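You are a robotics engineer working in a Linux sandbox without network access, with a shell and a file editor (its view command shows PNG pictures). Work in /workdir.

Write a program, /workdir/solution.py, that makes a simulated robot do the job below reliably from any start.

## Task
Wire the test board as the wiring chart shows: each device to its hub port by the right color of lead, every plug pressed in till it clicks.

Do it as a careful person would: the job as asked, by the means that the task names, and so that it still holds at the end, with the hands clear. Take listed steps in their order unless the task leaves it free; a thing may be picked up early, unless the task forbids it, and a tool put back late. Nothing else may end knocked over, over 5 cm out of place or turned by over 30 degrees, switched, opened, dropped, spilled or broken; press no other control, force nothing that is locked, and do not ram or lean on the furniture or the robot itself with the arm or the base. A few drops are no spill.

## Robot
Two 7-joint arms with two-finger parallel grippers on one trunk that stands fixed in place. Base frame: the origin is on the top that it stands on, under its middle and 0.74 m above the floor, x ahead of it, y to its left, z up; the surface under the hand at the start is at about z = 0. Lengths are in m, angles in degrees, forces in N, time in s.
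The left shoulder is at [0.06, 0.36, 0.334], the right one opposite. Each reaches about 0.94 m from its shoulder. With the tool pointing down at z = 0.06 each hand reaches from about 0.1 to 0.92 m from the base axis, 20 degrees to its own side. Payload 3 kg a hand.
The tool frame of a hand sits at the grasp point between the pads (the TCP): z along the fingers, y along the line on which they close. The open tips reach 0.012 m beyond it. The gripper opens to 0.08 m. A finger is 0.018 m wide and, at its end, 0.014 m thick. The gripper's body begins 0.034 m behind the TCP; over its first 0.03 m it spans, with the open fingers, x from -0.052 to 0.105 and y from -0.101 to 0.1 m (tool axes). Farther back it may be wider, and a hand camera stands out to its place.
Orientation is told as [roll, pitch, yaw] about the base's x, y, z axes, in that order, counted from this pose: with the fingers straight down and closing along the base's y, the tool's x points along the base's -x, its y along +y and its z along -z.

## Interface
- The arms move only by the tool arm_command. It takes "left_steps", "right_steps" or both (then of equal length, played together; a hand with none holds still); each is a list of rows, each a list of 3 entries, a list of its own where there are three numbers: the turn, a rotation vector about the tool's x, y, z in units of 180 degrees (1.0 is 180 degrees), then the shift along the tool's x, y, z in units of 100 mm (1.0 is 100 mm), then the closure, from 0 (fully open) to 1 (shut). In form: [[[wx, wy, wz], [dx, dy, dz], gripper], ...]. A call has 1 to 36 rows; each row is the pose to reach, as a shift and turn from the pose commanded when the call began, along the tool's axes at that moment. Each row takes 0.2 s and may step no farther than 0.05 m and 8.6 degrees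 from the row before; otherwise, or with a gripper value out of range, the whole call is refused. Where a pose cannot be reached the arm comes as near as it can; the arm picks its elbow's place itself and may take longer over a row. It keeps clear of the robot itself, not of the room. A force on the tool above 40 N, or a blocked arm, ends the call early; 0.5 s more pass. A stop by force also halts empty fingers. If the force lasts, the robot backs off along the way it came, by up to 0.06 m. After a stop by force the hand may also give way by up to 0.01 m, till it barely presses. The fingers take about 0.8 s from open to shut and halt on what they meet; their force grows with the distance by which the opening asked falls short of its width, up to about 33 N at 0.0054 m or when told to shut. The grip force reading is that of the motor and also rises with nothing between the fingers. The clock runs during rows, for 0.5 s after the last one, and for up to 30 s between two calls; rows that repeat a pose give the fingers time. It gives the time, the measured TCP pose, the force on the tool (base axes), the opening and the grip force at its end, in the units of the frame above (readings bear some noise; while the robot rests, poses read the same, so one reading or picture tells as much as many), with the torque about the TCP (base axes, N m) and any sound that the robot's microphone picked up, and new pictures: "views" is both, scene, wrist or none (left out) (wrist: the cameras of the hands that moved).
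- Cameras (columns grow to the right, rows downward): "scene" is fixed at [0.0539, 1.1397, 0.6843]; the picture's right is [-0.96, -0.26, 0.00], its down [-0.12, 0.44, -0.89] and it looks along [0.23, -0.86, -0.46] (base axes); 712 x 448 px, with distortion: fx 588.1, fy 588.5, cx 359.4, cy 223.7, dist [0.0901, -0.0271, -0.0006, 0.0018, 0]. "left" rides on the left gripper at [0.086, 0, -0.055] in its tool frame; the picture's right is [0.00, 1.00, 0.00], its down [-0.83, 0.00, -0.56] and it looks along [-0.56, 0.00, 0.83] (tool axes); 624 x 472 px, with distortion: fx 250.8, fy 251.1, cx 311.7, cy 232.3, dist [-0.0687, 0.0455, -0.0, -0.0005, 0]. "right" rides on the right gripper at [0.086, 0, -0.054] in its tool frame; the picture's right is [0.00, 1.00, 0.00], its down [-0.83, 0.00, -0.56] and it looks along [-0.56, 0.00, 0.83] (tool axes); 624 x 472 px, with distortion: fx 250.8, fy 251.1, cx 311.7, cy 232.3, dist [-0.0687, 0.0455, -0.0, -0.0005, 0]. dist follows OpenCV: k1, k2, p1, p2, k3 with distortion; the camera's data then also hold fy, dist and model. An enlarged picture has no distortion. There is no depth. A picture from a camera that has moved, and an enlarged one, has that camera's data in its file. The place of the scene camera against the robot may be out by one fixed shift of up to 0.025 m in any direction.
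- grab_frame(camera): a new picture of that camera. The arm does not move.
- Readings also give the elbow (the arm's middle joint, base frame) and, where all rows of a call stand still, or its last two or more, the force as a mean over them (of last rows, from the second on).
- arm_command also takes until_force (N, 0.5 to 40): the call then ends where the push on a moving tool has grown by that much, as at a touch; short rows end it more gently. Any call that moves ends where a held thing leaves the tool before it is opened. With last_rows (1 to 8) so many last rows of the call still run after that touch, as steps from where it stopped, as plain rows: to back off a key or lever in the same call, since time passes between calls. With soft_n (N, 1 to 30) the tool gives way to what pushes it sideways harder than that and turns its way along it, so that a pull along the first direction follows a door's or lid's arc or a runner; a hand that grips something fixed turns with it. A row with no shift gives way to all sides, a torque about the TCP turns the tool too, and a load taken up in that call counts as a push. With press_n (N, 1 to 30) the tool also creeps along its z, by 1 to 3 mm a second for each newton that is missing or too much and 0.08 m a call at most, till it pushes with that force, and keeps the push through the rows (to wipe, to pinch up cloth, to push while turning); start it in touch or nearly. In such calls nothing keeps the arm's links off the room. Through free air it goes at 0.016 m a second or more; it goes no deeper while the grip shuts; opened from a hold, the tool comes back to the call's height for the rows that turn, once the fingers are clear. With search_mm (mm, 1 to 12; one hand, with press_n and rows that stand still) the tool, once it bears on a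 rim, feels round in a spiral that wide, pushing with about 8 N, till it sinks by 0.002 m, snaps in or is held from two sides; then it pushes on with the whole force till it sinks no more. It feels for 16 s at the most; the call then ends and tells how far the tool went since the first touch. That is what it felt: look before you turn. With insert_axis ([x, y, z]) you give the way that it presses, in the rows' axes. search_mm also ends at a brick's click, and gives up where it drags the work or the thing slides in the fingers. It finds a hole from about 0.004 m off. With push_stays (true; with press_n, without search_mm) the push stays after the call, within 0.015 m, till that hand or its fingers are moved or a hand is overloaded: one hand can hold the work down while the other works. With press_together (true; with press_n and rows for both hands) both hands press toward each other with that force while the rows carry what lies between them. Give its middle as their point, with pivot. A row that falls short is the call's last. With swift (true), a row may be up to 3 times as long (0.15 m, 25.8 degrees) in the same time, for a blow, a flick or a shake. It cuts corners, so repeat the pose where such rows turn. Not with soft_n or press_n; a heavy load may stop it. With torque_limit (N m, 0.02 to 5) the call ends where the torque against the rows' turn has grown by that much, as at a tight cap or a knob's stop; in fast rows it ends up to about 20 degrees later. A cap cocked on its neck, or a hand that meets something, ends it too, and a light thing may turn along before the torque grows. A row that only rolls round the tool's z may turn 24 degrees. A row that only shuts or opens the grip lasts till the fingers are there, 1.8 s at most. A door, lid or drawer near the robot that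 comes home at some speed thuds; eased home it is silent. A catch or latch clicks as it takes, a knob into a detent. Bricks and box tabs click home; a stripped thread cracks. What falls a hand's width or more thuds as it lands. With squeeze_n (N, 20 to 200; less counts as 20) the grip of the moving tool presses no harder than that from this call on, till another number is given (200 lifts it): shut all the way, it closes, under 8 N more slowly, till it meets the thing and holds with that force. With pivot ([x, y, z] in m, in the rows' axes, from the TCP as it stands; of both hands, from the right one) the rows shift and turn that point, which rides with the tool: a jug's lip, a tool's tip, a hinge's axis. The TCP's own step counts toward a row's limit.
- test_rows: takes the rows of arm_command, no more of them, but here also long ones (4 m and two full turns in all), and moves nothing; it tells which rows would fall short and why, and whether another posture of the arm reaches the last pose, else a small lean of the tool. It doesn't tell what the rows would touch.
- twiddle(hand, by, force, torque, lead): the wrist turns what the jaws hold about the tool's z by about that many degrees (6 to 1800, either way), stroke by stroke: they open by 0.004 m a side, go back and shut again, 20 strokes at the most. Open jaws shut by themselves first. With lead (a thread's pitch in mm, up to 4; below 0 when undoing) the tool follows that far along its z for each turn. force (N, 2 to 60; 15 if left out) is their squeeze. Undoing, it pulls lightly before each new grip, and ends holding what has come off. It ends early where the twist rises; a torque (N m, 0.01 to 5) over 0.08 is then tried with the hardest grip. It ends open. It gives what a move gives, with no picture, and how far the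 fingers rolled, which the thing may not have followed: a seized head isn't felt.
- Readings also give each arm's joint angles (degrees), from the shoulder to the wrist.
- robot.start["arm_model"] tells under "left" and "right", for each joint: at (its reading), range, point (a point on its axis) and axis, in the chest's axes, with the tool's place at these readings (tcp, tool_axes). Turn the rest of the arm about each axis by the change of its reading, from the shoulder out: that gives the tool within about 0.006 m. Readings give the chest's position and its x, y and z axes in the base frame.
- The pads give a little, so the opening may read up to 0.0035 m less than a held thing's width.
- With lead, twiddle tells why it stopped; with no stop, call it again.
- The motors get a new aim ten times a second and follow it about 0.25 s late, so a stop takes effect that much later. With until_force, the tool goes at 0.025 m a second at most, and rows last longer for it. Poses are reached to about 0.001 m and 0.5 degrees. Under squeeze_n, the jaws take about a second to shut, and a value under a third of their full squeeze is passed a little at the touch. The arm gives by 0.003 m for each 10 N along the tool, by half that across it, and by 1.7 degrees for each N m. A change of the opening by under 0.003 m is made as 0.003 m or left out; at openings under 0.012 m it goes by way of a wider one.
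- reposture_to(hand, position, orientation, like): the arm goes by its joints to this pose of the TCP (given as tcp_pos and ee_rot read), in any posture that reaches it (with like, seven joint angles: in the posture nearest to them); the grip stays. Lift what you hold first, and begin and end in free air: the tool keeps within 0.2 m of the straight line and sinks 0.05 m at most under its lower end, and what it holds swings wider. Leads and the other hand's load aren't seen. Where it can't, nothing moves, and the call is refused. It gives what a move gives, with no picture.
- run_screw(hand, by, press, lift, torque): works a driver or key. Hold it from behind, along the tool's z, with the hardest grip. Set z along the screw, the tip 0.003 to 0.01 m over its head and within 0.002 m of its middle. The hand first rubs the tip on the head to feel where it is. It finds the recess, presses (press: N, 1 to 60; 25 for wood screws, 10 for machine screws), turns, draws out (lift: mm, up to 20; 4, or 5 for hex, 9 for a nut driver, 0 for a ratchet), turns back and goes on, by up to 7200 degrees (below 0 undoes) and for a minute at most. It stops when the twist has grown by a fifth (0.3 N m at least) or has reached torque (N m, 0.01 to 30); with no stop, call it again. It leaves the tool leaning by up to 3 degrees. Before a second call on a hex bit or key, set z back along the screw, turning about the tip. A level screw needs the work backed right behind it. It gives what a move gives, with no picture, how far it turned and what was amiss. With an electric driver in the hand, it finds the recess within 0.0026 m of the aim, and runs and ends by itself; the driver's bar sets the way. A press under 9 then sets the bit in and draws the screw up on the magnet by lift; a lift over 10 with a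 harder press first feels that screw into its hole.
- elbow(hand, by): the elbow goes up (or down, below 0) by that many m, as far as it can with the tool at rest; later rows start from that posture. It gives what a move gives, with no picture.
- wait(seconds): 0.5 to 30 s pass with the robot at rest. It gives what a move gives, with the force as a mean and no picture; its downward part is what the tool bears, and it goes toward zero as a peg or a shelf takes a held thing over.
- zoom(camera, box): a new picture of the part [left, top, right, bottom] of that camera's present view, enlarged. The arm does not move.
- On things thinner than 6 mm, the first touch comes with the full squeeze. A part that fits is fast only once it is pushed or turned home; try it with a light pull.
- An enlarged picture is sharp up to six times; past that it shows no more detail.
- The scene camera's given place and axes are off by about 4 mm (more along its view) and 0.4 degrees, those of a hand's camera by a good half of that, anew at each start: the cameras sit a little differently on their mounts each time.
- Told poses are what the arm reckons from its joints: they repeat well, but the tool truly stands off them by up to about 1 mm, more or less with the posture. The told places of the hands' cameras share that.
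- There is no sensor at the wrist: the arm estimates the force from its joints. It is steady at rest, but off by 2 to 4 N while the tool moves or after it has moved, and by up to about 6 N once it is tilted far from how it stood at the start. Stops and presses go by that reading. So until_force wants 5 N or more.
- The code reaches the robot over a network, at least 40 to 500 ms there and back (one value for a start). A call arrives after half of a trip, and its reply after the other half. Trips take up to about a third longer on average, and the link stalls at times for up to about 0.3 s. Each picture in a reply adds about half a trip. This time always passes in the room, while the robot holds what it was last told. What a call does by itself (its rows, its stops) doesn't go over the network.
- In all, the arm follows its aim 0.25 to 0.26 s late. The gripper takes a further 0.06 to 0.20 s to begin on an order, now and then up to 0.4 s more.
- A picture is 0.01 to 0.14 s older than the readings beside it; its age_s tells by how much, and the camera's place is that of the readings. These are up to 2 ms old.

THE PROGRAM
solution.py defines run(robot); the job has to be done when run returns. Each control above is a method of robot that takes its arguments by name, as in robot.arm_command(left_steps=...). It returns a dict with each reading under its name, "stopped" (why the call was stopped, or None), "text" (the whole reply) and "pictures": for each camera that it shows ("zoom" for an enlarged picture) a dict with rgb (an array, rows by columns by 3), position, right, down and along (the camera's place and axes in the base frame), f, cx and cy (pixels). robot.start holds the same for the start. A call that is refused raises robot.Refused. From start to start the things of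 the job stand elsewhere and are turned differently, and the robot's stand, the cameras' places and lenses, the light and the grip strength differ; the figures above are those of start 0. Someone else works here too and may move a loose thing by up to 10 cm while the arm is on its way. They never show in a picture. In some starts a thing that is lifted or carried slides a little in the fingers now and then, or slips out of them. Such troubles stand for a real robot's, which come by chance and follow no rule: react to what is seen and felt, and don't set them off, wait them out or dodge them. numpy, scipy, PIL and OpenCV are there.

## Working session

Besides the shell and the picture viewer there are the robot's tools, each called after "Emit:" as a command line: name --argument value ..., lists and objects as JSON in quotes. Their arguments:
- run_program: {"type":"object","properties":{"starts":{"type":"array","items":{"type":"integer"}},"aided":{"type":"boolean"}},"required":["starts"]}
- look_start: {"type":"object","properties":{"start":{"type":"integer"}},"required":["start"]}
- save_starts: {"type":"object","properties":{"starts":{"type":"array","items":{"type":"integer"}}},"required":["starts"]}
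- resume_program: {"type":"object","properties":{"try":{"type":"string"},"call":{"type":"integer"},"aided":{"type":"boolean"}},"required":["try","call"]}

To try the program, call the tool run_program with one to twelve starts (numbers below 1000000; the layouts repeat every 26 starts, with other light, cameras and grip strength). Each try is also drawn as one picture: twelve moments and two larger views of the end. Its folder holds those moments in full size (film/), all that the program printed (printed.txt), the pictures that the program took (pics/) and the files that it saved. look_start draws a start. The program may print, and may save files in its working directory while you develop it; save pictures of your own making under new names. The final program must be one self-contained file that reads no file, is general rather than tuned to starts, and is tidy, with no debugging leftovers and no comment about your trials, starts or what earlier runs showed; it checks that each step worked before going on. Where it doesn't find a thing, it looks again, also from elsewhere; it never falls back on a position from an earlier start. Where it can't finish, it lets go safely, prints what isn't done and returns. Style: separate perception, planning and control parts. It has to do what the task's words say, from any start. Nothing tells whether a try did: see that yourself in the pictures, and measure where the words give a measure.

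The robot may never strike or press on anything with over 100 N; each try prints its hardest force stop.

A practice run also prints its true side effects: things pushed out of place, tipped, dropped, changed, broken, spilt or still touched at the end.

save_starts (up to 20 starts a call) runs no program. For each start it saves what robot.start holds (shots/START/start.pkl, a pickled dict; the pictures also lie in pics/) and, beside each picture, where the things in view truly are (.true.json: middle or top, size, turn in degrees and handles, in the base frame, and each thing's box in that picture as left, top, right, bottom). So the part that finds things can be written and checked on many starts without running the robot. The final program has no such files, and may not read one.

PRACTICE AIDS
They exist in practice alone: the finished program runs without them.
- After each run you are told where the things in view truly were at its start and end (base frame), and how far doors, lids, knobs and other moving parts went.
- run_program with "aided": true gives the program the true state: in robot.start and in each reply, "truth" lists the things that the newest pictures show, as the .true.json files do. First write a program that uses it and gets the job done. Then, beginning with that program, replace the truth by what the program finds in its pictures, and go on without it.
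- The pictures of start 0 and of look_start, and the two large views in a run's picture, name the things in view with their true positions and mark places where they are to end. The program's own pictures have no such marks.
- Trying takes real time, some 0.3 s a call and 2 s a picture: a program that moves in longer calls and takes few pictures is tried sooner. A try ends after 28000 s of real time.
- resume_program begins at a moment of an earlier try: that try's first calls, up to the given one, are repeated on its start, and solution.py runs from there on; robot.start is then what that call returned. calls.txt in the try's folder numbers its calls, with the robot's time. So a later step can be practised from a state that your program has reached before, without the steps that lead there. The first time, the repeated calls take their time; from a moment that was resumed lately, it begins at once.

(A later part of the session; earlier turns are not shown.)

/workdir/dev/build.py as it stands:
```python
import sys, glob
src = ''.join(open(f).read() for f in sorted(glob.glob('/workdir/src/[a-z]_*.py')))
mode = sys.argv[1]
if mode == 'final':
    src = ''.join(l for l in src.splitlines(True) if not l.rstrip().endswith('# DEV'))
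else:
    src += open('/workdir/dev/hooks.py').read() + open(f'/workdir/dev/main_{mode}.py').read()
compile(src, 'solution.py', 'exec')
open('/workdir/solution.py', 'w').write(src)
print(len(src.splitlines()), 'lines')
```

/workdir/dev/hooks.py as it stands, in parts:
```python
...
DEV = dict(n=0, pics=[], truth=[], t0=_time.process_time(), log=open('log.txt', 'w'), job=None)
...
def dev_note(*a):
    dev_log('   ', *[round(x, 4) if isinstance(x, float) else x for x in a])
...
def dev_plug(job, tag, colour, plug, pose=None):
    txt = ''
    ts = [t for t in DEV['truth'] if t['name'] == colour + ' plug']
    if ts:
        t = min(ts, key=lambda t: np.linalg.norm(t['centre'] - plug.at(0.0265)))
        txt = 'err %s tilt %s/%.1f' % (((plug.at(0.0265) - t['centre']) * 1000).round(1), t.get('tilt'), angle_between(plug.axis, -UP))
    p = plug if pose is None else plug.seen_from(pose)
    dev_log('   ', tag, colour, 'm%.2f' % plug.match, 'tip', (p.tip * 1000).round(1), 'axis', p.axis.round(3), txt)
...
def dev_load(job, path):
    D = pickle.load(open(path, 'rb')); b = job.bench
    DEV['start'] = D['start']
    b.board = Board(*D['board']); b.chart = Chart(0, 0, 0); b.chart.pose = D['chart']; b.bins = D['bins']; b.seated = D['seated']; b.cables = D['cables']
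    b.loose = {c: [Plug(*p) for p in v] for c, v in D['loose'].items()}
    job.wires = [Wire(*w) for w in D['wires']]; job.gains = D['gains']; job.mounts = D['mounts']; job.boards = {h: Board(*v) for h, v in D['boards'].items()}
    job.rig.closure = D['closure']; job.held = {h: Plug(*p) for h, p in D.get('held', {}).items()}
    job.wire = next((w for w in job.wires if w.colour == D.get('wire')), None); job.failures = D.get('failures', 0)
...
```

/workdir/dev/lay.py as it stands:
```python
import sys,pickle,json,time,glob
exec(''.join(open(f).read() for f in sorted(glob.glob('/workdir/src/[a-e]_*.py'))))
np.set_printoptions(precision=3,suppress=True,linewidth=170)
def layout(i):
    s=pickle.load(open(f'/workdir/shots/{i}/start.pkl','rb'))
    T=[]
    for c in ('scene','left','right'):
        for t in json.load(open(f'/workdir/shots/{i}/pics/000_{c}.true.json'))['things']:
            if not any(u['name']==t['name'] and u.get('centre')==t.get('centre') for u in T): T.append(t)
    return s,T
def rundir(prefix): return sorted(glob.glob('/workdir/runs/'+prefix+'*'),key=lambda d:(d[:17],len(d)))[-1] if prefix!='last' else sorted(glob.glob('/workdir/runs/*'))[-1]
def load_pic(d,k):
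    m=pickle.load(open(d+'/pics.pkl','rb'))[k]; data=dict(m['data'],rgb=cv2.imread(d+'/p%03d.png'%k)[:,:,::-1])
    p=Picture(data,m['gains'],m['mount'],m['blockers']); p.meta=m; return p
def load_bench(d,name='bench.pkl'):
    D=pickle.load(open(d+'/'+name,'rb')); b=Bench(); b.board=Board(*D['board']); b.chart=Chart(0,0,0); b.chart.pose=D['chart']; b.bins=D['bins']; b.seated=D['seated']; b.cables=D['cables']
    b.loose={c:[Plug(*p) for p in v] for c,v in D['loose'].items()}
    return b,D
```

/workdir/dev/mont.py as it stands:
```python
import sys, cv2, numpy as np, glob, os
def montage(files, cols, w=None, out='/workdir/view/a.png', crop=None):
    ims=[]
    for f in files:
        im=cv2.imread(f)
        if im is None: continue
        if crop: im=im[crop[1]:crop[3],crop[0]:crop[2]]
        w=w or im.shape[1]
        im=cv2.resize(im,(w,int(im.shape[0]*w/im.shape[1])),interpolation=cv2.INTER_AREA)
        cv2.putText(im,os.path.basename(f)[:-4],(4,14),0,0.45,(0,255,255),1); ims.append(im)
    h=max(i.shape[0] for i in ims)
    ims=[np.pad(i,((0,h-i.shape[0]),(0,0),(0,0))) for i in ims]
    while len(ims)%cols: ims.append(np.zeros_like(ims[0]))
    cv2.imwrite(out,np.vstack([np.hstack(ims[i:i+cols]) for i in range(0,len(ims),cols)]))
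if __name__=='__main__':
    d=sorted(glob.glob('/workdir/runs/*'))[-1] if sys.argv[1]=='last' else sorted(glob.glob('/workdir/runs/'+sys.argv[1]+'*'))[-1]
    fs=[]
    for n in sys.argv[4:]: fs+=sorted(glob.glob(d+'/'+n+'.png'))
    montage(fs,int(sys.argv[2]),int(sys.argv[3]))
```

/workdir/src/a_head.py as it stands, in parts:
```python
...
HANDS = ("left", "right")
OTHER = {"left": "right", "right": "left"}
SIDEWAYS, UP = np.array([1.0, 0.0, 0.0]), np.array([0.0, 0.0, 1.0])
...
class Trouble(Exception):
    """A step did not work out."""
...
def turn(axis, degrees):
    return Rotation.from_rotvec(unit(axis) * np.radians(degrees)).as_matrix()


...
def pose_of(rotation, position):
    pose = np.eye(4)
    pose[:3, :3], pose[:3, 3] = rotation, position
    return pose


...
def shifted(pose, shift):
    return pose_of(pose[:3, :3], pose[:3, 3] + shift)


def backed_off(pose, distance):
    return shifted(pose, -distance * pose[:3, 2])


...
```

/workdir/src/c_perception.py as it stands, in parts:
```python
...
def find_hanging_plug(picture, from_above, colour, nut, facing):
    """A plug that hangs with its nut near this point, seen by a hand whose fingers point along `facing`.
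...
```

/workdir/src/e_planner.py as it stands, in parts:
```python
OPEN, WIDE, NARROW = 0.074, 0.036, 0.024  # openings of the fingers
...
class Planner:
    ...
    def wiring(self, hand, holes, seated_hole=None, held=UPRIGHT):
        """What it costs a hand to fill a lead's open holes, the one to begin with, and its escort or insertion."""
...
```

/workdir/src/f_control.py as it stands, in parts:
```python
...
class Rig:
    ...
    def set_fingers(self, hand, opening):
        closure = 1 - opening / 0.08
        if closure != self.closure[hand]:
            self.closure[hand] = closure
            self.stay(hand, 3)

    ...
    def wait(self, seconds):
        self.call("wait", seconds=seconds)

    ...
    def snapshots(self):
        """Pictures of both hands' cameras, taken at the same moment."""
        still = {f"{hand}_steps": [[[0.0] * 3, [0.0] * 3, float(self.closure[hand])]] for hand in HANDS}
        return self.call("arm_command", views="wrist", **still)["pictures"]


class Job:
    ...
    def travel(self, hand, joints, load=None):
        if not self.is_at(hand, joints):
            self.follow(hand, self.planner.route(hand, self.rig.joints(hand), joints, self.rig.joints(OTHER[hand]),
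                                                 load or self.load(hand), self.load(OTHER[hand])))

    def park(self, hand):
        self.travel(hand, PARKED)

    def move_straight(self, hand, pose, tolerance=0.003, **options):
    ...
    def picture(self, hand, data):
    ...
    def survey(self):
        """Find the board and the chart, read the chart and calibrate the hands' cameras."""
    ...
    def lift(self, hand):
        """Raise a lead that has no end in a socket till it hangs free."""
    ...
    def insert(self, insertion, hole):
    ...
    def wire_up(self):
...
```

```bash
cd /workdir; show(){ sed -E 's/\[[-0-9, ]*\] F/F/; s/stopped in row [0-9]+ \((left|right) hand\)://; s/stops so far.*N//' | cut -c1-170; }; grep -B32 -A22 "STEP call 437" runs/028_start0/log.txt | grep -v "hanging\|    cable" | show; echo; grep -B22 -A24 "STEP call 578" runs/028_start7/log.txt | grep -v "hanging\|    cable"| show
```

```text
411 t745 arm l [0.296, 0.098, 0.1948] F [-0.9, 2.9, -1.1] gap 0.0735   
412 t746 arm l [0.296, 0.0981, 0.1948] F [-1.0, 2.9, -1.1] gap 0.0   
413 t748 arm l [0.296, 0.0981, 0.1947] F [-0.9, 2.9, -1.1] gap 0.0742   
414 t749 arm l [0.321, 0.1352, 0.1946] F [-1.4, 1.8, 0.0] gap 0.0742   
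    pic 91 right call 417
    pic 92 left call 417
    pic 93 right call 419
    pic 94 left call 419
    pic 95 right call 421
    pic 96 left call 421
422 t766 arm l [0.2961, 0.1006, 0.1982] F [-0.9, 1.7, -1.2] gap 0.0742   
423 t768 arm l [0.2961, 0.1007, 0.1982] F [-0.9, 1.9, -1.2] gap 0.014   
    pic 97 left call 425
    held left yellow m0.76 tip [8.4 0.1 1.3] axis [ 0.992 -0.001  0.128] err [-2.6 -2.7 10. ] tilt 1/7.4
426 t772 rep r [0.2678, 0.0121, 0.3931] F [-1.2, 3.1, -1.1] gap 0.014   
427 t774 rep r [0.261, -0.0137, 0.3072] F [-0.8, 0.9, -1.0] gap 0.014   
428 t775 rep r [0.2615, -0.0131, 0.2222] F [-0.3, 1.8, -1.0] gap 0.014   
429 t776 rep r [0.2611, -0.0133, 0.1198] F [0.1, -1.6, -0.5] gap 0.014   
430 t777 arm r [0.2612, -0.0156, 0.0921] F [-2.4, -0.5, -0.1] gap 0.014   
    pic 98 right call 432
    held right yellow m0.91 tip [ 0.9  0.1 35.6] axis [0.027 0.006 1.   ] err [-0.9 -1.1 -0. ] tilt 2/3.6
433 t780 arm r [0.2605, -0.0162, 0.0745] F [-1.4, 0.2, 0.0] gap 0.014   
434 t782 arm r [0.2601, -0.0164, 0.0648] F [-1.1, 2.3, -0.8] gap 0.014 {'until_force': 6}  the force on the tool changed stopped in row 6 (right hand): the force on the t
    touch 0.0057
435 t784 arm r [0.2601, -0.0158, 0.0585] F [-3.6, -2.1, 15.8] gap 0.014   heard: snap
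    pressed -0.0006 [-3.6, -2.1, 15.8] snap
436 t785 arm r [0.2601, -0.0158, 0.059] F [-1.5, 2.1, 1.8] gap 0.0241   
437 t787 arm r [0.2584, -0.0188, 0.1528] F [-0.7, 1.9, -1.7] gap 0.0241   
STEP call 437 t787 yellow {'left': (array([8.4, 0.1, 1.3]), array([ 0.99, -0.  ,  0.13]))} {5: 'green', 9: 'green', 4: 'purple', 10: 'purple', 0: 'blue', 8: 'blue', 3: 'y
438 t789 arm r [0.2584, -0.0188, 0.1527] F [-0.7, 1.6, -1.7] gap 0.036   
439 t791 rep r [0.346, -0.3219, 0.3746] F [0.8, -0.8, -1.2] gap 0.036   
440 t793 rep r [0.273, -0.5884, 0.5696] F [-0.7, 2.4, -3.1] gap 0.036   
441 t796 rep l [0.3472, 0.0552, 0.2347] F [-1.4, 1.3, -0.7] gap 0.014   
442 t798 rep l [0.3617, 0.0428, 0.245] F [-0.5, 2.2, -1.1] gap 0.0136   
443 t800 rep r [0.3573, -0.2698, 0.4082] F [-1.3, 0.0, -1.1] gap 0.036   
444 t802 rep r [0.4221, -0.0221, 0.2822] F [-0.8, -1.2, -1.6] gap 0.036   
    pic 99 right call 446
    pic 100 left call 448
    held left yellow m0.83 tip [18.5  0.  -5.5] axis [1.   0.01 0.03] err [ 0.4 -0.3  0.4] tilt 69/68.6
    SETBACK the yellow plug has slid in the left hand
449 t808 arm r [0.4657, -0.0707, 0.3074] F [-3.1, 0.2, -1.2] gap 0.036   
STEP call 449 t808 yellow {'left': (array([18.5,  0. , -5.5]), array([1.  , 0.01, 0.03]))} {5: 'green', 9: 'green', 4: 'purple', 10: 'purple', 0: 'blue', 8: 'blue', 3: 'y
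450 t810 rep r [0.3511, -0.3779, 0.4638] F [-1.6, 2.5, -2.5] gap 0.036   
451 t812 rep r [0.2728, -0.5883, 0.5698] F [-0.1, 1.1, -0.7] gap 0.036   
452 t815 rep l [0.2608, -0.0772, 0.2319] F [-1.8, 0.4, -0.7] gap 0.014   
453 t817 rep l [0.1605, -0.1973, 0.098] F [0.1, 0.6, -0.1] gap 0.014   
454 t823 arm l [0.16, -0.1992, 0.0435] F [-0.6, 0.1, -0.5] gap 0.014 {'until_force': 9}  left hand out of reach, approached as far as the arm can: row 7 (row 7: the arm w
455 t825 arm l [0.1595, -0.1999, 0.0179] F [0.5, 0.1, -0.2] gap 0.014 {'until_force': 9}  
456 t827 arm l [0.1595, -0.1999, 0.0179] F [0.4, 0.1, -0.1] gap 0.036   
457 t828 arm l [0.1599, -0.196, 0.1376] F [0.6, 0.3, 0.0] gap 0.036   
STEP call 457 t828 yellow {} {5: 'green', 9: 'green', 4: 'purple', 10: 'purple', 0: 'blue', 8: 'blue', 3: 'yellow'}

562 t1181 arm l [0.329, 0.0816, 0.2148] F [3.1, -0.2, 3.2] gap 0.0743   
563 t1183 arm l [0.329, 0.0815, 0.2147] F [3.1, -0.3, 3.1] gap 0.0139   
    pic 165 left call 565
    held left yellow m0.60 tip [8.4 0.7 5.1] axis [ 0.976 -0.009  0.219] err [-2.8 -1.4 -1.9] tilt 36/12.6
566 t1188 rep r [0.2768, 0.0121, 0.398] F [-1.4, 0.5, 0.6] gap 0.0139   
567 t1190 rep r [0.2634, -0.0113, 0.3117] F [-1.1, 0.3, -1.7] gap 0.0139   
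568 t1191 rep r [0.2638, -0.0116, 0.2259] F [-2.3, 1.8, -0.4] gap 0.0139   
569 t1193 rep r [0.2631, -0.012, 0.1221] F [-0.6, 1.6, -1.9] gap 0.0139   
570 t1194 arm r [0.2624, -0.013, 0.0947] F [-1.9, 0.7, 0.1] gap 0.0139   
    pic 166 right call 572
    held right yellow m0.91 tip [ 2.8  0.3 38.3] axis [0.033 0.006 0.999] err [-1.  -0.1  1.1] tilt 4/4.6
573 t1197 arm r [0.2615, -0.0142, 0.0779] F [-1.5, 1.6, 0.1] gap 0.0139   
574 t1199 arm r [0.2616, -0.0138, 0.0726] F [-2.0, 2.0, 0.3] gap 0.0139 {'until_force': 6}  the force on the tool changed stopped in row 3 (right hand): the force on the 
    touch 0.0107
575 t1208 arm r [0.2589, -0.0147, 0.0657] F [2.0, 1.5, 2.2] gap 0.014 {'press_n': 15, 'search_mm': 5}  it sank and bears again, or i the right tool went since the first t
    searched 0.0038 [-0.0023 -0.0005  0.0038]
576 t1210 arm r [0.2594, -0.0144, 0.0613] F [1.7, -3.5, 17.1] gap 0.0139   heard: snap
    pressed -0.0006 [1.7, -3.5, 17.1] snap
577 t1212 arm r [0.2595, -0.0145, 0.0617] F [-0.7, 0.6, 2.3] gap 0.0239   
578 t1214 arm r [0.2564, -0.0162, 0.1555] F [-1.4, 1.1, -0.4] gap 0.0239   
STEP call 578 t1214 yellow {'left': (array([8.4, 0.7, 5.1]), array([ 0.98, -0.01,  0.22]))} {5: 'green', 9: 'green', 0: 'blue', 8: 'blue', 4: 'purple', 10: 'purple', 3: '
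579 t1216 arm r [0.2564, -0.0161, 0.1554] F [-1.3, 1.3, -0.4] gap 0.0358   
580 t1218 rep r [0.3446, -0.3198, 0.376] F [0.0, 1.7, -2.3] gap 0.0358   
581 t1220 rep r [0.2726, -0.5881, 0.5701] F [0.2, -0.8, -0.9] gap 0.0358   
582 t1224 rep l [0.3556, 0.0511, 0.2389] F [2.0, -0.7, 2.7] gap 0.0139   
583 t1225 rep l [0.3614, 0.0437, 0.245] F [2.0, -0.8, 1.2] gap 0.0139   
584 t1228 rep r [0.3553, -0.272, 0.404] F [-2.0, -0.4, -2.7] gap 0.0358   
585 t1230 rep r [0.4192, -0.0264, 0.2746] F [-1.1, -1.8, -3.0] gap 0.0358   
    pic 167 right call 587
    pic 168 left call 589
    held left yellow m0.73 tip [6.2 1.4 8.1] axis [ 0.884 -0.024  0.466] err [-0.7  1.5 -0.3] tilt 56/54.3
    SETBACK the yellow plug has slid in the left hand
590 t1239 arm r [0.4606, -0.0792, 0.2966] F [-3.4, -1.9, -2.5] gap 0.0358   
STEP call 590 t1239 yellow {'left': (array([6.2, 1.4, 8.1]), array([ 0.88, -0.02,  0.47]))} {5: 'green', 9: 'green', 0: 'blue', 8: 'blue', 4: 'purple', 10: 'purple', 3: '
591 t1242 rep r [0.3433, -0.3971, 0.4679] F [-0.7, 0.5, -1.1] gap 0.0358   
592 t1244 rep r [0.2728, -0.5887, 0.57] F [0.3, 0.8, -0.4] gap 0.0358   
593 t1247 rep l [0.2482, -0.0588, 0.2251] F [3.4, -3.3, 2.7] gap 0.0137   
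594 t1249 rep l [0.1477, -0.1494, 0.0949] F [5.1, -0.6, 3.0] gap 0.0137   
595 t1253 arm l [0.1298, -0.1598, 0.0189] F [4.4, -1.3, -0.2] gap 0.0137 {'until_force': 9}  
596 t1255 arm l [0.1299, -0.1598, 0.019] F [3.3, -2.0, 1.0] gap 0.0357   
597 t1257 arm l [0.1571, -0.1447, 0.1341] F [4.8, -2.7, 1.9] gap 0.0357   
STEP call 597 t1257 yellow {} {5: 'green', 9: 'green', 0: 'blue', 8: 'blue', 4: 'purple', 10: 'purple', 3: 'yellow'}
598 t1260 rep r [0.37, -0.299, 0.434] F [-2.7, 1.5, -0.5] gap 0.0358   
599 t1261 rep r [0.3799, -0.2702, 0.4197] F [-3.1, -1.9, -0.5] gap 0.0358   
    pic 169 right call 601
```

```bash
cd /workdir; awk '/STEP call 341/,/STEP call 370/' runs/028_start5/log.txt | grep "pic"; awk '/STEP call 457/,/STEP call 594/' runs/028_start0/log.txt | grep "pic\|fetch" | sed -n '1,8p;30,60p' | cut -c1-200
```

```text
    pic 63 right call 345
    pic 64 left call 349
    pic 65 right call 355
    SETBACK the yellow plug is not where the right hand can pick it up
    pic 66 right call 360
    pic 67 left call 364
    pic 68 right call 369
    SETBACK the yellow plug is not where the right hand can pick it up
    pic 101 right call 461
    pic 102 left call 467
    pic 103 right call 472
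    pic 104 left call 478
    fetch ['5.3 red left [0.383 0.299] 0', '6.6 red left [0.347 0.261] 0', '10.5 red right [0.383 0.299] 0', '10.8 red right [0.383 0.299] 1']
    pic 105 left call 482
    pic 106 left call 485
    pic 107 left call 491
```

```bash
cd /workdir; python3 - <<'E'
import sys; sys.path.insert(0,'dev')
from mont import *
montage(['runs/028_start5/p%03d.png'%k for k in (63,64,65)]+['runs/028_start0/p%03d.png'%k for k in (101,103,104)],3,620)
exec(open('/workdir/dev/lay.py').read())
for d,n in (('runs/028_start5','step356.pkl'),('runs/028_start0','step594.pkl')):
    b,D=load_bench(d,n); print(b.loose['yellow'])
E
ls runs/028_start0/step59*; grep "truly, at the end" -r runs/028_start0/*.txt | head -2 | cut -c1-600
```

```text
[]
[Plug(tip=array([ 0.204, -0.166,  0.008]), axis=array([-0.026, -1.   , -0.   ]), match=0.7700248239222769)]
runs/028_start0/step593.pkl
runs/028_start0/step594.pkl
runs/028_start0/step595.pkl
```

View /workdir/view/a.png

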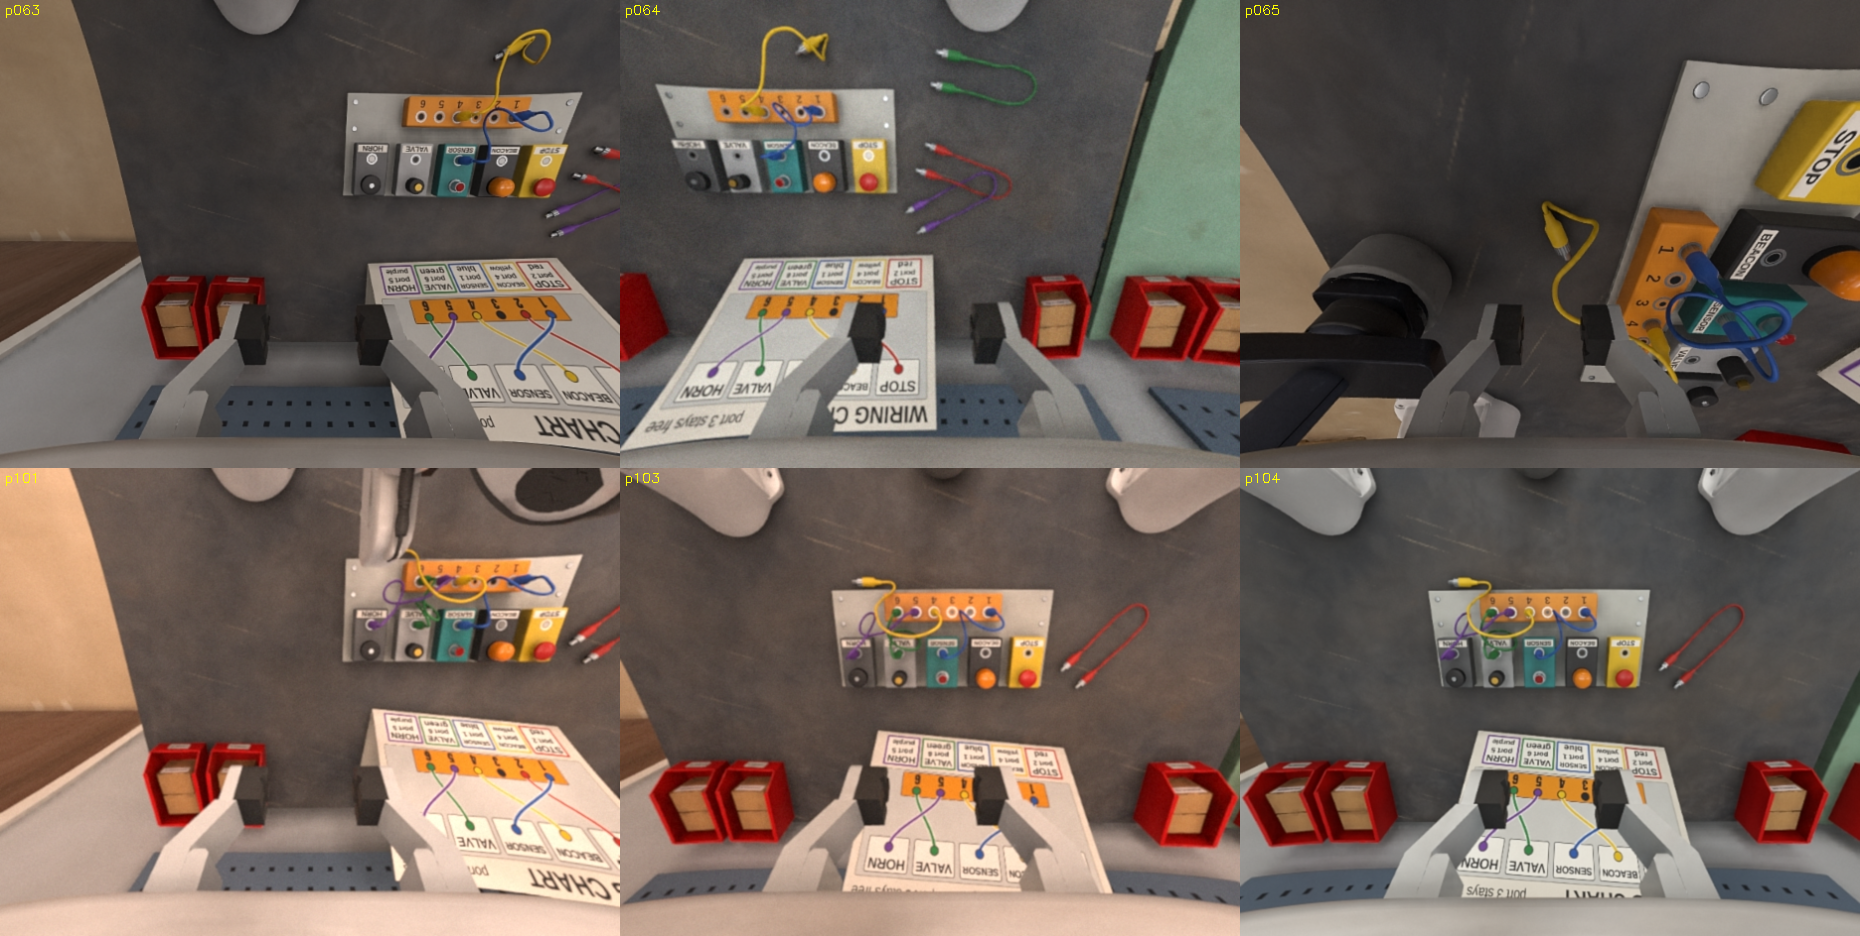

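```bash
cd /workdir; grep -h "STEP.*yellow {'right\|STEP.*yellow {'left" runs/028_start11/log.txt runs/028_start7/log.txt | cut -c1-120; cat > dev/main_x.py <<'E'
def dev_main(job):
    dev_load(job,'/workdir/runs/028_start%s/step%s.pkl'%(11,464))
    (holder,held),=job.held.items()
    _,hole,escort=job.wiring(holder,job.wire,held)
    hand,pose=escort.catching.hand,escort.catching.pose
    job.rig.set_fingers(hand, OPEN); job.park(hand); job.lift(holder); job.travel(holder, escort.path[0]); job.travel(hand, escort.catching.ready)
    for back,up,pitch in ((0.045,0,0),(0.045,0.05,0),(0.05,0.085,0),(0.04,0.075,20),(0.02,0.085,30)):
        p=shifted(backed_off(pose,back),up*UP)@pose_of(turn([0,1,0],pitch),[0,0,0])
        try: job.move_straight(hand,p)
        except Trouble as t: dev_note(t)
        job.rig.wait(6)
        pictures = {side: job.picture(side, data) for side, data in job.rig.snapshots().items() if side in HANDS}
        plug = find_hanging_plug(pictures[hand], pictures[OTHER[hand]], 'yellow', pose[:3, 3], pose[:3, 2])
        if plug: dev_plug(job,'hanging','yellow',plug,pose)
    raise Trouble('end')
E
python3 dev/build.py x
```

```text
STEP call 464 t894 yellow {'left': (array([11.6, -0.2,  5.6]), array([ 0.99, -0.  , -0.15]))} {5: 'green', 9: 'green', 4
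STEP call 494 t955 yellow {'left': (array([11.6, -0.2,  5.6]), array([ 0.99, -0.  , -0.15]))} {5: 'green', 9: 'green', 4
STEP call 521 t1010 yellow {'left': (array([11.6, -0.2,  5.6]), array([ 0.99, -0.  , -0.15]))} {5: 'green', 9: 'green', 
STEP call 548 t1065 yellow {'left': (array([11.6, -0.2,  5.6]), array([ 0.99, -0.  , -0.15]))} {5: 'green', 9: 'green', 
STEP call 556 t1085 yellow {'left': (array([11.6, -0.2,  5.6]), array([ 0.99, -0.  , -0.15]))} {5: 'green', 9: 'green', 
STEP call 587 t1135 yellow {'right': (array([12. , -0.4,  6.1]), array([ 1.  , -0.  ,  0.01]))} {5: 'green', 9: 'green',
STEP call 606 t1168 yellow {'left': (array([-0.4,  0.6, 35.5]), array([-0.06, -0.  ,  1.  ]))} {5: 'green', 9: 'green', 
STEP call 637 t1230 yellow {'right': (array([ 9. , -0. ,  2.3]), array([0.99, 0.  , 0.12]))} {5: 'green', 9: 'green', 4:
STEP call 658 t1265 yellow {'left': (array([ 0.1,  0.6, 38.2]), array([-0.01, -0.  ,  1.  ]))} {5: 'green', 9: 'green', 
STEP call 378 t770 yellow {'left': (array([11.8,  0.4,  6.5]), array([ 1.  , -0.  ,  0.07]))} {5: 'green', 9: 'green', 0
STEP call 397 t803 yellow {'right': (array([-0.2,  0.6, 35.4]), array([-0.06, -0.  ,  1.  ]))} {5: 'green', 9: 'green', 
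STEP call 440 t911 yellow {'right': (array([-0.2,  0.6, 35.4]), array([-0.06, -0.  ,  1.  ]))} {5: 'green', 9: 'green', 
STEP call 486 t1016 yellow {'right': (array([-0.2,  0.6, 35.4]), array([-0.06, -0.  ,  1.  ]))} {5: 'green', 9: 'green',
STEP call 511 t1072 yellow {'left': (array([8.6, 0.4, 2.9]), array([ 0.99, -0.  ,  0.16]))} {5: 'green', 9: 'green', 0: 
STEP call 532 t1108 yellow {'right': (array([ 0.7,  0.7, 38.6]), array([-0.04,  0.  ,  1.  ]))} {5: 'green', 9: 'green',
STEP call 578 t1214 yellow {'left': (array([8.4, 0.7, 5.1]), array([ 0.98, -0.01,  0.22]))} {5: 'green', 9: 'green', 0: 
STEP call 590 t1239 yellow {'left': (array([6.2, 1.4, 8.1]), array([ 0.88, -0.02,  0.47]))} {5: 'green', 9: 'green', 0: 
STEP call 665 t1362 yellow {'right': (array([31.1,  0.5,  4.2]), array([ 0.99,  0.01, -0.14]))} {5: 'green', 9: 'green',
STEP call 693 t1416 yellow {'right': (array([11.6,  0.4,  6.2]), array([ 0.99,  0.01, -0.1 ]))} {5: 'green', 9: 'green',
STEP call 711 t1448 yellow {'left': (array([ 0.3,  0.3, 34.9]), array([-0.02, -0.  ,  1.  ]))} {5: 'green', 9: 'green', 
1930 lines
```

Emit:
resume_program --try "028_start11" --call 464 --aided true

```text
start 11: the program crashed; ended at 885 s after 0 calls; force stops 0; side effects: tb yellow lead b is still touched; tb purple lead is still touched; picture: runs/030_start11/film.png
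truly, at the start (base frame, m): red lead middle [0.346, 0.251, 0.004]; red plug middle [0.334, 0.152, 0.008], turned -173.0 degrees; red plug middle [0.383, 0.158, 0.008], turned -173.0 degrees; yellow lead middle [0.231, -0.447, 0.004]; yellow plug middle [0.219, -0.348, 0.008], turned -7.0 degrees; yellow plug middle [0.269, -0.355, 0.008], turned 173.0 degrees; blue lead middle [0.345, -0.445, 0.004]; blue plug middle [0.318, -0.349, 0.008], turned 180.0 degrees; blue plug middle [0.369, -0.348, 0.008], turned 1.0 degrees; green lead middle [0.182, 0.22, 0.004]; green plug middle [0.12, 0.142, 0.008], turned 156.0 degrees; green plug middle [0.166, 0.121, 0.008], turned -24.0 degrees; purple lead middle [0.512, 0.272, 0.004]; purple plug middle [0.491, 0.174, 0.008], turned 2.0 degrees; purple plug middle [0.541, 0.176, 0.008], turned -178.0 degrees; parts carton middle [0.687, -0.53, 0.032], turned -90.0 degrees
truly, at the end (base frame, m): red lead middle [0.306, -0.063, 0.059]; red plug middle [0.26, -0.052, 0.05], turned -57.0 degrees; red plug middle [0.291, -0.023, 0.027], turned -72.0 degrees; yellow lead middle [0.244, -0.438, 0.032]; yellow plug middle [0.215, -0.347, 0.008], turned 177.0 degrees; yellow plug middle [0.269, -0.341, 0.076], turned 0.0 degrees; blue lead middle [0.283, -0.065, 0.085]; blue plug middle [0.333, -0.101, 0.055], turned -57.0 degrees; blue plug middle [0.261, -0.019, 0.05], turned -116.0 degrees; green lead middle [0.298, -0.161, 0.069]; green plug middle [0.332, -0.18, 0.05], turned 167.0 degrees; green plug middle [0.261, -0.179, 0.054], turned -73.0 degrees; purple lead middle [0.292, -0.21, 0.111]; purple plug middle [0.261, -0.148, 0.054], turned -59.0 degrees; purple plug middle [0.332, -0.26, 0.05], turned 133.0 degrees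; wiring chart middle [0.597, -0.11, 0.133], turned -106.0 degrees
Traceback (most recent call last):
  File "solution.py", line 1915, in run
    _run(robot)
    ~~~~^^^^^^^
  File "solution.py", line 1846, in run
    dev_main(job)  # DEV
    ~~~~~~~~^^^^^
  File "solution.py", line 1920, in dev_main
    hand,pose=escort.catching.hand,escort.catching.pose
              ^^^^^^^^^^^^^^^
AttributeError: 'NoneType' object has no attribute 'catching'
```

```bash
cd /workdir; cat > dev/main_x.py <<'E'
def dev_main(job):
    DEV['start'] = job.rig.robot.start
    job.survey()
    job.wires=[w for w in job.wires if w.colour=='yellow']
    def watch(escort):
        hand,pose,holder=escort.catching.hand,escort.catching.pose,escort.end.hand
        job.rig.set_fingers(hand, OPEN); job.park(hand); job.lift(holder); job.travel(holder, escort.path[0]); job.travel(hand, escort.catching.ready)
        for back,up,pitch in ((0.045,0,0),(0.045,0.05,0),(0.05,0.085,0),(0.04,0.075,20),(0.02,0.085,30)):
            p=shifted(backed_off(pose,back),up*UP)@pose_of(turn([0,1,0],pitch),[0,0,0])
            try: job.move_straight(hand,p)
            except Trouble as t: dev_note(t)
            job.rig.wait(6)
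            pictures = {side: job.picture(side, data) for side, data in job.rig.snapshots().items() if side in HANDS}
            plug = find_hanging_plug(pictures[hand], pictures[OTHER[hand]], 'yellow', pose[:3, 3], pose[:3, 2])
            dev_note('CATCHER',hand,back,up,pitch,pose[:3,3].tolist(),pose[:3,2].tolist())
            if plug: dev_plug(job,'hanging','yellow',plug,pose)
        raise KeyError
    job.catch=watch
    try: job.wire_up()
    except KeyError: pass
    raise Trouble('end')
E
python3 dev/build.py x
```

```text
1936 lines
```

Emit:
run_program --starts '[0,7,11]' --aided true

```text
start 0: the program ran to its end; ended at 172 s after 98 calls; force stops 0; side effects: tb yellow lead b is still touched; tb yellow lead is still touched; picture: runs/031_start0/film.png
truly, at the start (base frame, m): red lead middle [0.308, 0.374, 0.005]; red plug middle [0.339, 0.278, 0.007], turned 33.0 degrees; red plug middle [0.381, 0.306, 0.007], turned 31.0 degrees; yellow lead middle [0.288, -0.389, 0.004]; yellow plug middle [0.219, -0.316, 0.008], turned 29.0 degrees; yellow plug middle [0.263, -0.292, 0.008], turned -151.0 degrees; blue lead middle [0.385, -0.355, 0.004]; blue plug middle [0.366, -0.257, 0.008], turned 176.0 degrees; blue plug middle [0.416, -0.26, 0.008], turned -3.0 degrees; green lead middle [0.283, 0.393, 0.004]; green plug middle [0.238, 0.305, 0.008], turned 168.0 degrees; green plug middle [0.286, 0.293, 0.008], turned -9.0 degrees; purple lead middle [0.455, 0.373, 0.004]; purple plug middle [0.43, 0.276, 0.008], turned 0.0 degrees; purple plug middle [0.48, 0.276, 0.008], turned 180.0 degrees; wiring chart middle [0.625, 0.061, 0.133], turned -96.0 degrees
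truly, at the end (base frame, m): red lead middle [0.308, 0.374, 0.005]; red plug middle [0.339, 0.278, 0.007], turned 33.0 degrees; red plug middle [0.381, 0.306, 0.007], turned 31.0 degrees; yellow lead middle [0.287, 0.104, 0.371]; yellow plug middle [0.3, 0.104, 0.204], turned 60.0 degrees; yellow plug middle [0.285, 0.073, 0.451], turned -104.0 degrees; blue lead middle [0.385, -0.355, 0.004]; blue plug middle [0.366, -0.257, 0.008], turned 176.0 degrees; blue plug middle [0.416, -0.26, 0.008], turned -3.0 degrees; green lead middle [0.283, 0.393, 0.004]; green plug middle [0.238, 0.305, 0.008], turned 168.0 degrees; green plug middle [0.286, 0.293, 0.008], turned -9.0 degrees; purple lead middle [0.455, 0.373, 0.004]; purple plug middle [0.43, 0.276, 0.008], turned 0.0 degrees; purple plug middle [0.48, 0.276, 0.008], turned 180.0 degrees; wiring chart middle [0.625, 0.061, 0.133], turned -96.0 degrees
Not done: end
calls 98 pics 28 cpu 16 seated 0

start 7: the program ran to its end; ended at 190 s after 97 calls; force stops 0; side effects: tb yellow lead b is still touched; tb yellow lead is still touched; picture: runs/031_start7/film.png
truly, at the start (base frame, m): red lead middle [0.392, 0.405, 0.006]; red plug middle [0.323, 0.328, 0.007], turned -30.0 degrees; red plug middle [0.367, 0.312, 0.007], turned -30.0 degrees; yellow lead middle [0.195, -0.363, 0.004]; yellow plug middle [0.169, -0.267, 0.008], turned 1.0 degrees; yellow plug middle [0.219, -0.266, 0.008], turned -179.0 degrees; blue lead middle [0.387, -0.413, 0.004]; blue plug middle [0.388, -0.313, 0.008], turned 164.0 degrees; blue plug middle [0.436, -0.325, 0.008], turned -14.0 degrees; green lead middle [0.26, 0.411, 0.004]; green plug middle [0.229, 0.316, 0.008], turned 176.0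 degrees; green plug middle [0.279, 0.313, 0.008], turned -3.0 degrees; purple lead middle [0.404, 0.382, 0.007]; purple plug middle [0.412, 0.293, 0.008], turned 15.0 degrees; purple plug middle [0.441, 0.29, 0.007], turned 29.0 degrees; wiring chart middle [0.632, 0.121, 0.133], turned -84.0 degrees
truly, at the end (base frame, m): red lead middle [0.392, 0.405, 0.006]; red plug middle [0.323, 0.328, 0.007], turned -30.0 degrees; red plug middle [0.367, 0.312, 0.007], turned -30.0 degrees; yellow lead middle [0.29, 0.106, 0.372]; yellow plug middle [0.303, 0.104, 0.204], turned 55.0 degrees; yellow plug middle [0.287, 0.073, 0.45], turned -103.0 degrees; blue lead middle [0.393, -0.414, 0.004]; blue plug middle [0.389, -0.313, 0.008], turned 173.0 degrees; blue plug middle [0.436, -0.325, 0.008], turned -14.0 degrees; green lead middle [0.26, 0.411, 0.004]; green plug middle [0.229, 0.316, 0.008], turned 176.0 degrees; green plug middle [0.279, 0.313, 0.008], turned -3.0 degrees; purple lead middle [0.404, 0.382, 0.007]; purple plug middle [0.412, 0.293, 0.008], turned 15.0 degrees; purple plug middle [0.441, 0.29, 0.007], turned 29.0 degrees; wiring chart middle [0.632, 0.121, 0.133], turned -84.0 degrees
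Not done: end
calls 96 pics 28 cpu 14 seated 0

start 11: the program ran to its end; ended at 152 s after 82 calls; force stops 0; side effects: tb yellow lead b is still touched; picture: runs/031_start11/film.png
truly, at the start (base frame, m): red lead middle [0.346, 0.251, 0.004]; red plug middle [0.334, 0.152, 0.008], turned -173.0 degrees; red plug middle [0.383, 0.158, 0.008], turned -173.0 degrees; yellow lead middle [0.231, -0.447, 0.004]; yellow plug middle [0.219, -0.348, 0.008], turned -7.0 degrees; yellow plug middle [0.269, -0.355, 0.008], turned 173.0 degrees; blue lead middle [0.345, -0.445, 0.004]; blue plug middle [0.318, -0.349, 0.008], turned 180.0 degrees; blue plug middle [0.369, -0.348, 0.008], turned 1.0 degrees; green lead middle [0.182, 0.22, 0.004]; green plug middle [0.12, 0.142, 0.008], turned 156.0 degrees; green plug middle [0.166, 0.121, 0.008], turned -24.0 degrees; purple lead middle [0.512, 0.272, 0.004]; purple plug middle [0.491, 0.174, 0.008], turned 2.0 degrees; purple plug middle [0.541, 0.176, 0.008], turned -178.0 degrees; parts carton middle [0.687, -0.53, 0.032], turned -90.0 degrees
truly, at the end (base frame, m): red lead middle [0.346, 0.251, 0.004]; red plug middle [0.334, 0.152, 0.008], turned -173.0 degrees; red plug middle [0.383, 0.158, 0.008], turned -173.0 degrees; yellow lead middle [0.432, -0.006, 0.596]; yellow plug middle [0.428, -0.017, 0.428], turned -34.0 degrees; yellow plug middle [0.377, 0.016, 0.731], turned -24.0 degrees; blue lead middle [0.354, -0.445, 0.004]; blue plug middle [0.322, -0.35, 0.008], turned -170.0 degrees; blue plug middle [0.369, -0.348, 0.008], turned 3.0 degrees; green lead middle [0.182, 0.22, 0.004]; green plug middle [0.12, 0.142, 0.008], turned 156.0 degrees; green plug middle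 [0.166, 0.121, 0.008], turned -24.0 degrees; purple lead middle [0.512, 0.272, 0.004]; purple plug middle [0.491, 0.174, 0.008], turned 2.0 degrees; purple plug middle [0.541, 0.176, 0.008], turned -178.0 degrees
Not done: end
calls 82 pics 25 cpu 12 seated 0
```

```bash
cd /workdir; for s in 0 7 11; do grep "CATCHER\|hanging\|fell" runs/031_start$s/log.txt | sed -E 's/CATCHER (\w+ \S+ \S+ \S+).*/\1/' | cut -c1-130; done; python3 - <<'E'
import sys,re; sys.path.insert(0,'dev')
from mont import *
fs=[]
for s in (0,7,11):
    L=open(f'runs/031_start{s}/log.txt').read().split('\n')
    for i,l in enumerate(L):
        if 'CATCHER' in l:
            h=l.split()[1]; k=[int(x.split()[1]) for x in L[i-2:i] if h in x][0]; fs.append(f'runs/031_start{s}/p%03d.png'%k)
montage(fs,5,390)
E
```

```text
    left 0.045 0 0
    hanging yellow m0.61 tip [ 7.5  7.7 17.8] axis [0.975 0.054 0.216] err [-0.9 -1.2  4.2] tilt 4/12.8
    left 0.045 0.05 0
    hanging yellow m0.55 tip [ 7.8  9.9 13.6] axis [0.977 0.055 0.208] err [-0.9 -2.1  2.9] tilt 3/12.4
    left 0.05 0.085 0
    hanging yellow m0.95 tip [12.   7.9 -5. ] axis [ 0.999  0.021 -0.041] err [ 3.2  5.4 -0.6] tilt 3/2.7
    left 0.04 0.075 20
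    hanging yellow m0.57 tip [9.7 9.9 9.9] axis [0.975 0.066 0.212] err [-0.9 -1.8  1. ] tilt 3/12.8
    left 0.02 0.085 30
    hanging yellow m0.94 tip [10.8  8.2 -1.5] axis [1.    0.028 0.007] err [2.  3.5 0.6] tilt 3/1.7
    left 0.045 0 0
    hanging yellow m0.84 tip [20.3 11.4 -1.9] axis [0.997 0.047 0.059] err [ 6.   9.1 -8.8] tilt 4/4.3
    left 0.045 0.05 0
    hanging yellow m0.87 tip [15.   9.6 -7.6] axis [ 1.     0.029 -0.01 ] err [ 4.2  8.1 -3.5] tilt 3/1.8
    left 0.05 0.085 0
    hanging yellow m0.94 tip [11.  10.6 -4.4] axis [ 0.999  0.03  -0.016] err [3.1 4.7 0.6] tilt 3/1.9
    left 0.04 0.075 20
    hanging yellow m0.96 tip [10.5 10.5 -2.5] axis [0.999 0.032 0.001] err [2.1 3.7 1.1] tilt 3/1.8
    left 0.02 0.085 30
    hanging yellow m0.94 tip [10.2 10.3 -0.8] axis [1.    0.029 0.009] err [1.1 2.6 1.3] tilt 3/1.7
    right 0.045 0 0
    right 0.045 0.05 0
    hanging yellow m0.77 tip [  4.2   3.1 -10. ] axis [0.976 0.038 0.215] err [-2.8  2.3  3.7] tilt 4/12.6
    right 0.05 0.085 0
    hanging yellow m0.76 tip [  6.4   2.9 -11.5] axis [0.978 0.035 0.206] err [-1.8  1.8  1.5] tilt 4/12.0
    right 0.04 0.075 20
    hanging yellow m0.76 tip [  7.1   2.9 -11.6] axis [0.975 0.034 0.218] err [-1.4  1.6  0.8] tilt 4/12.7
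    right 0.02 0.085 30
    hanging yellow m0.76 tip [  7.9   3.1 -12.1] axis [0.976 0.042 0.214] err [-1.   1.3 -0.1] tilt 4/12.6
```

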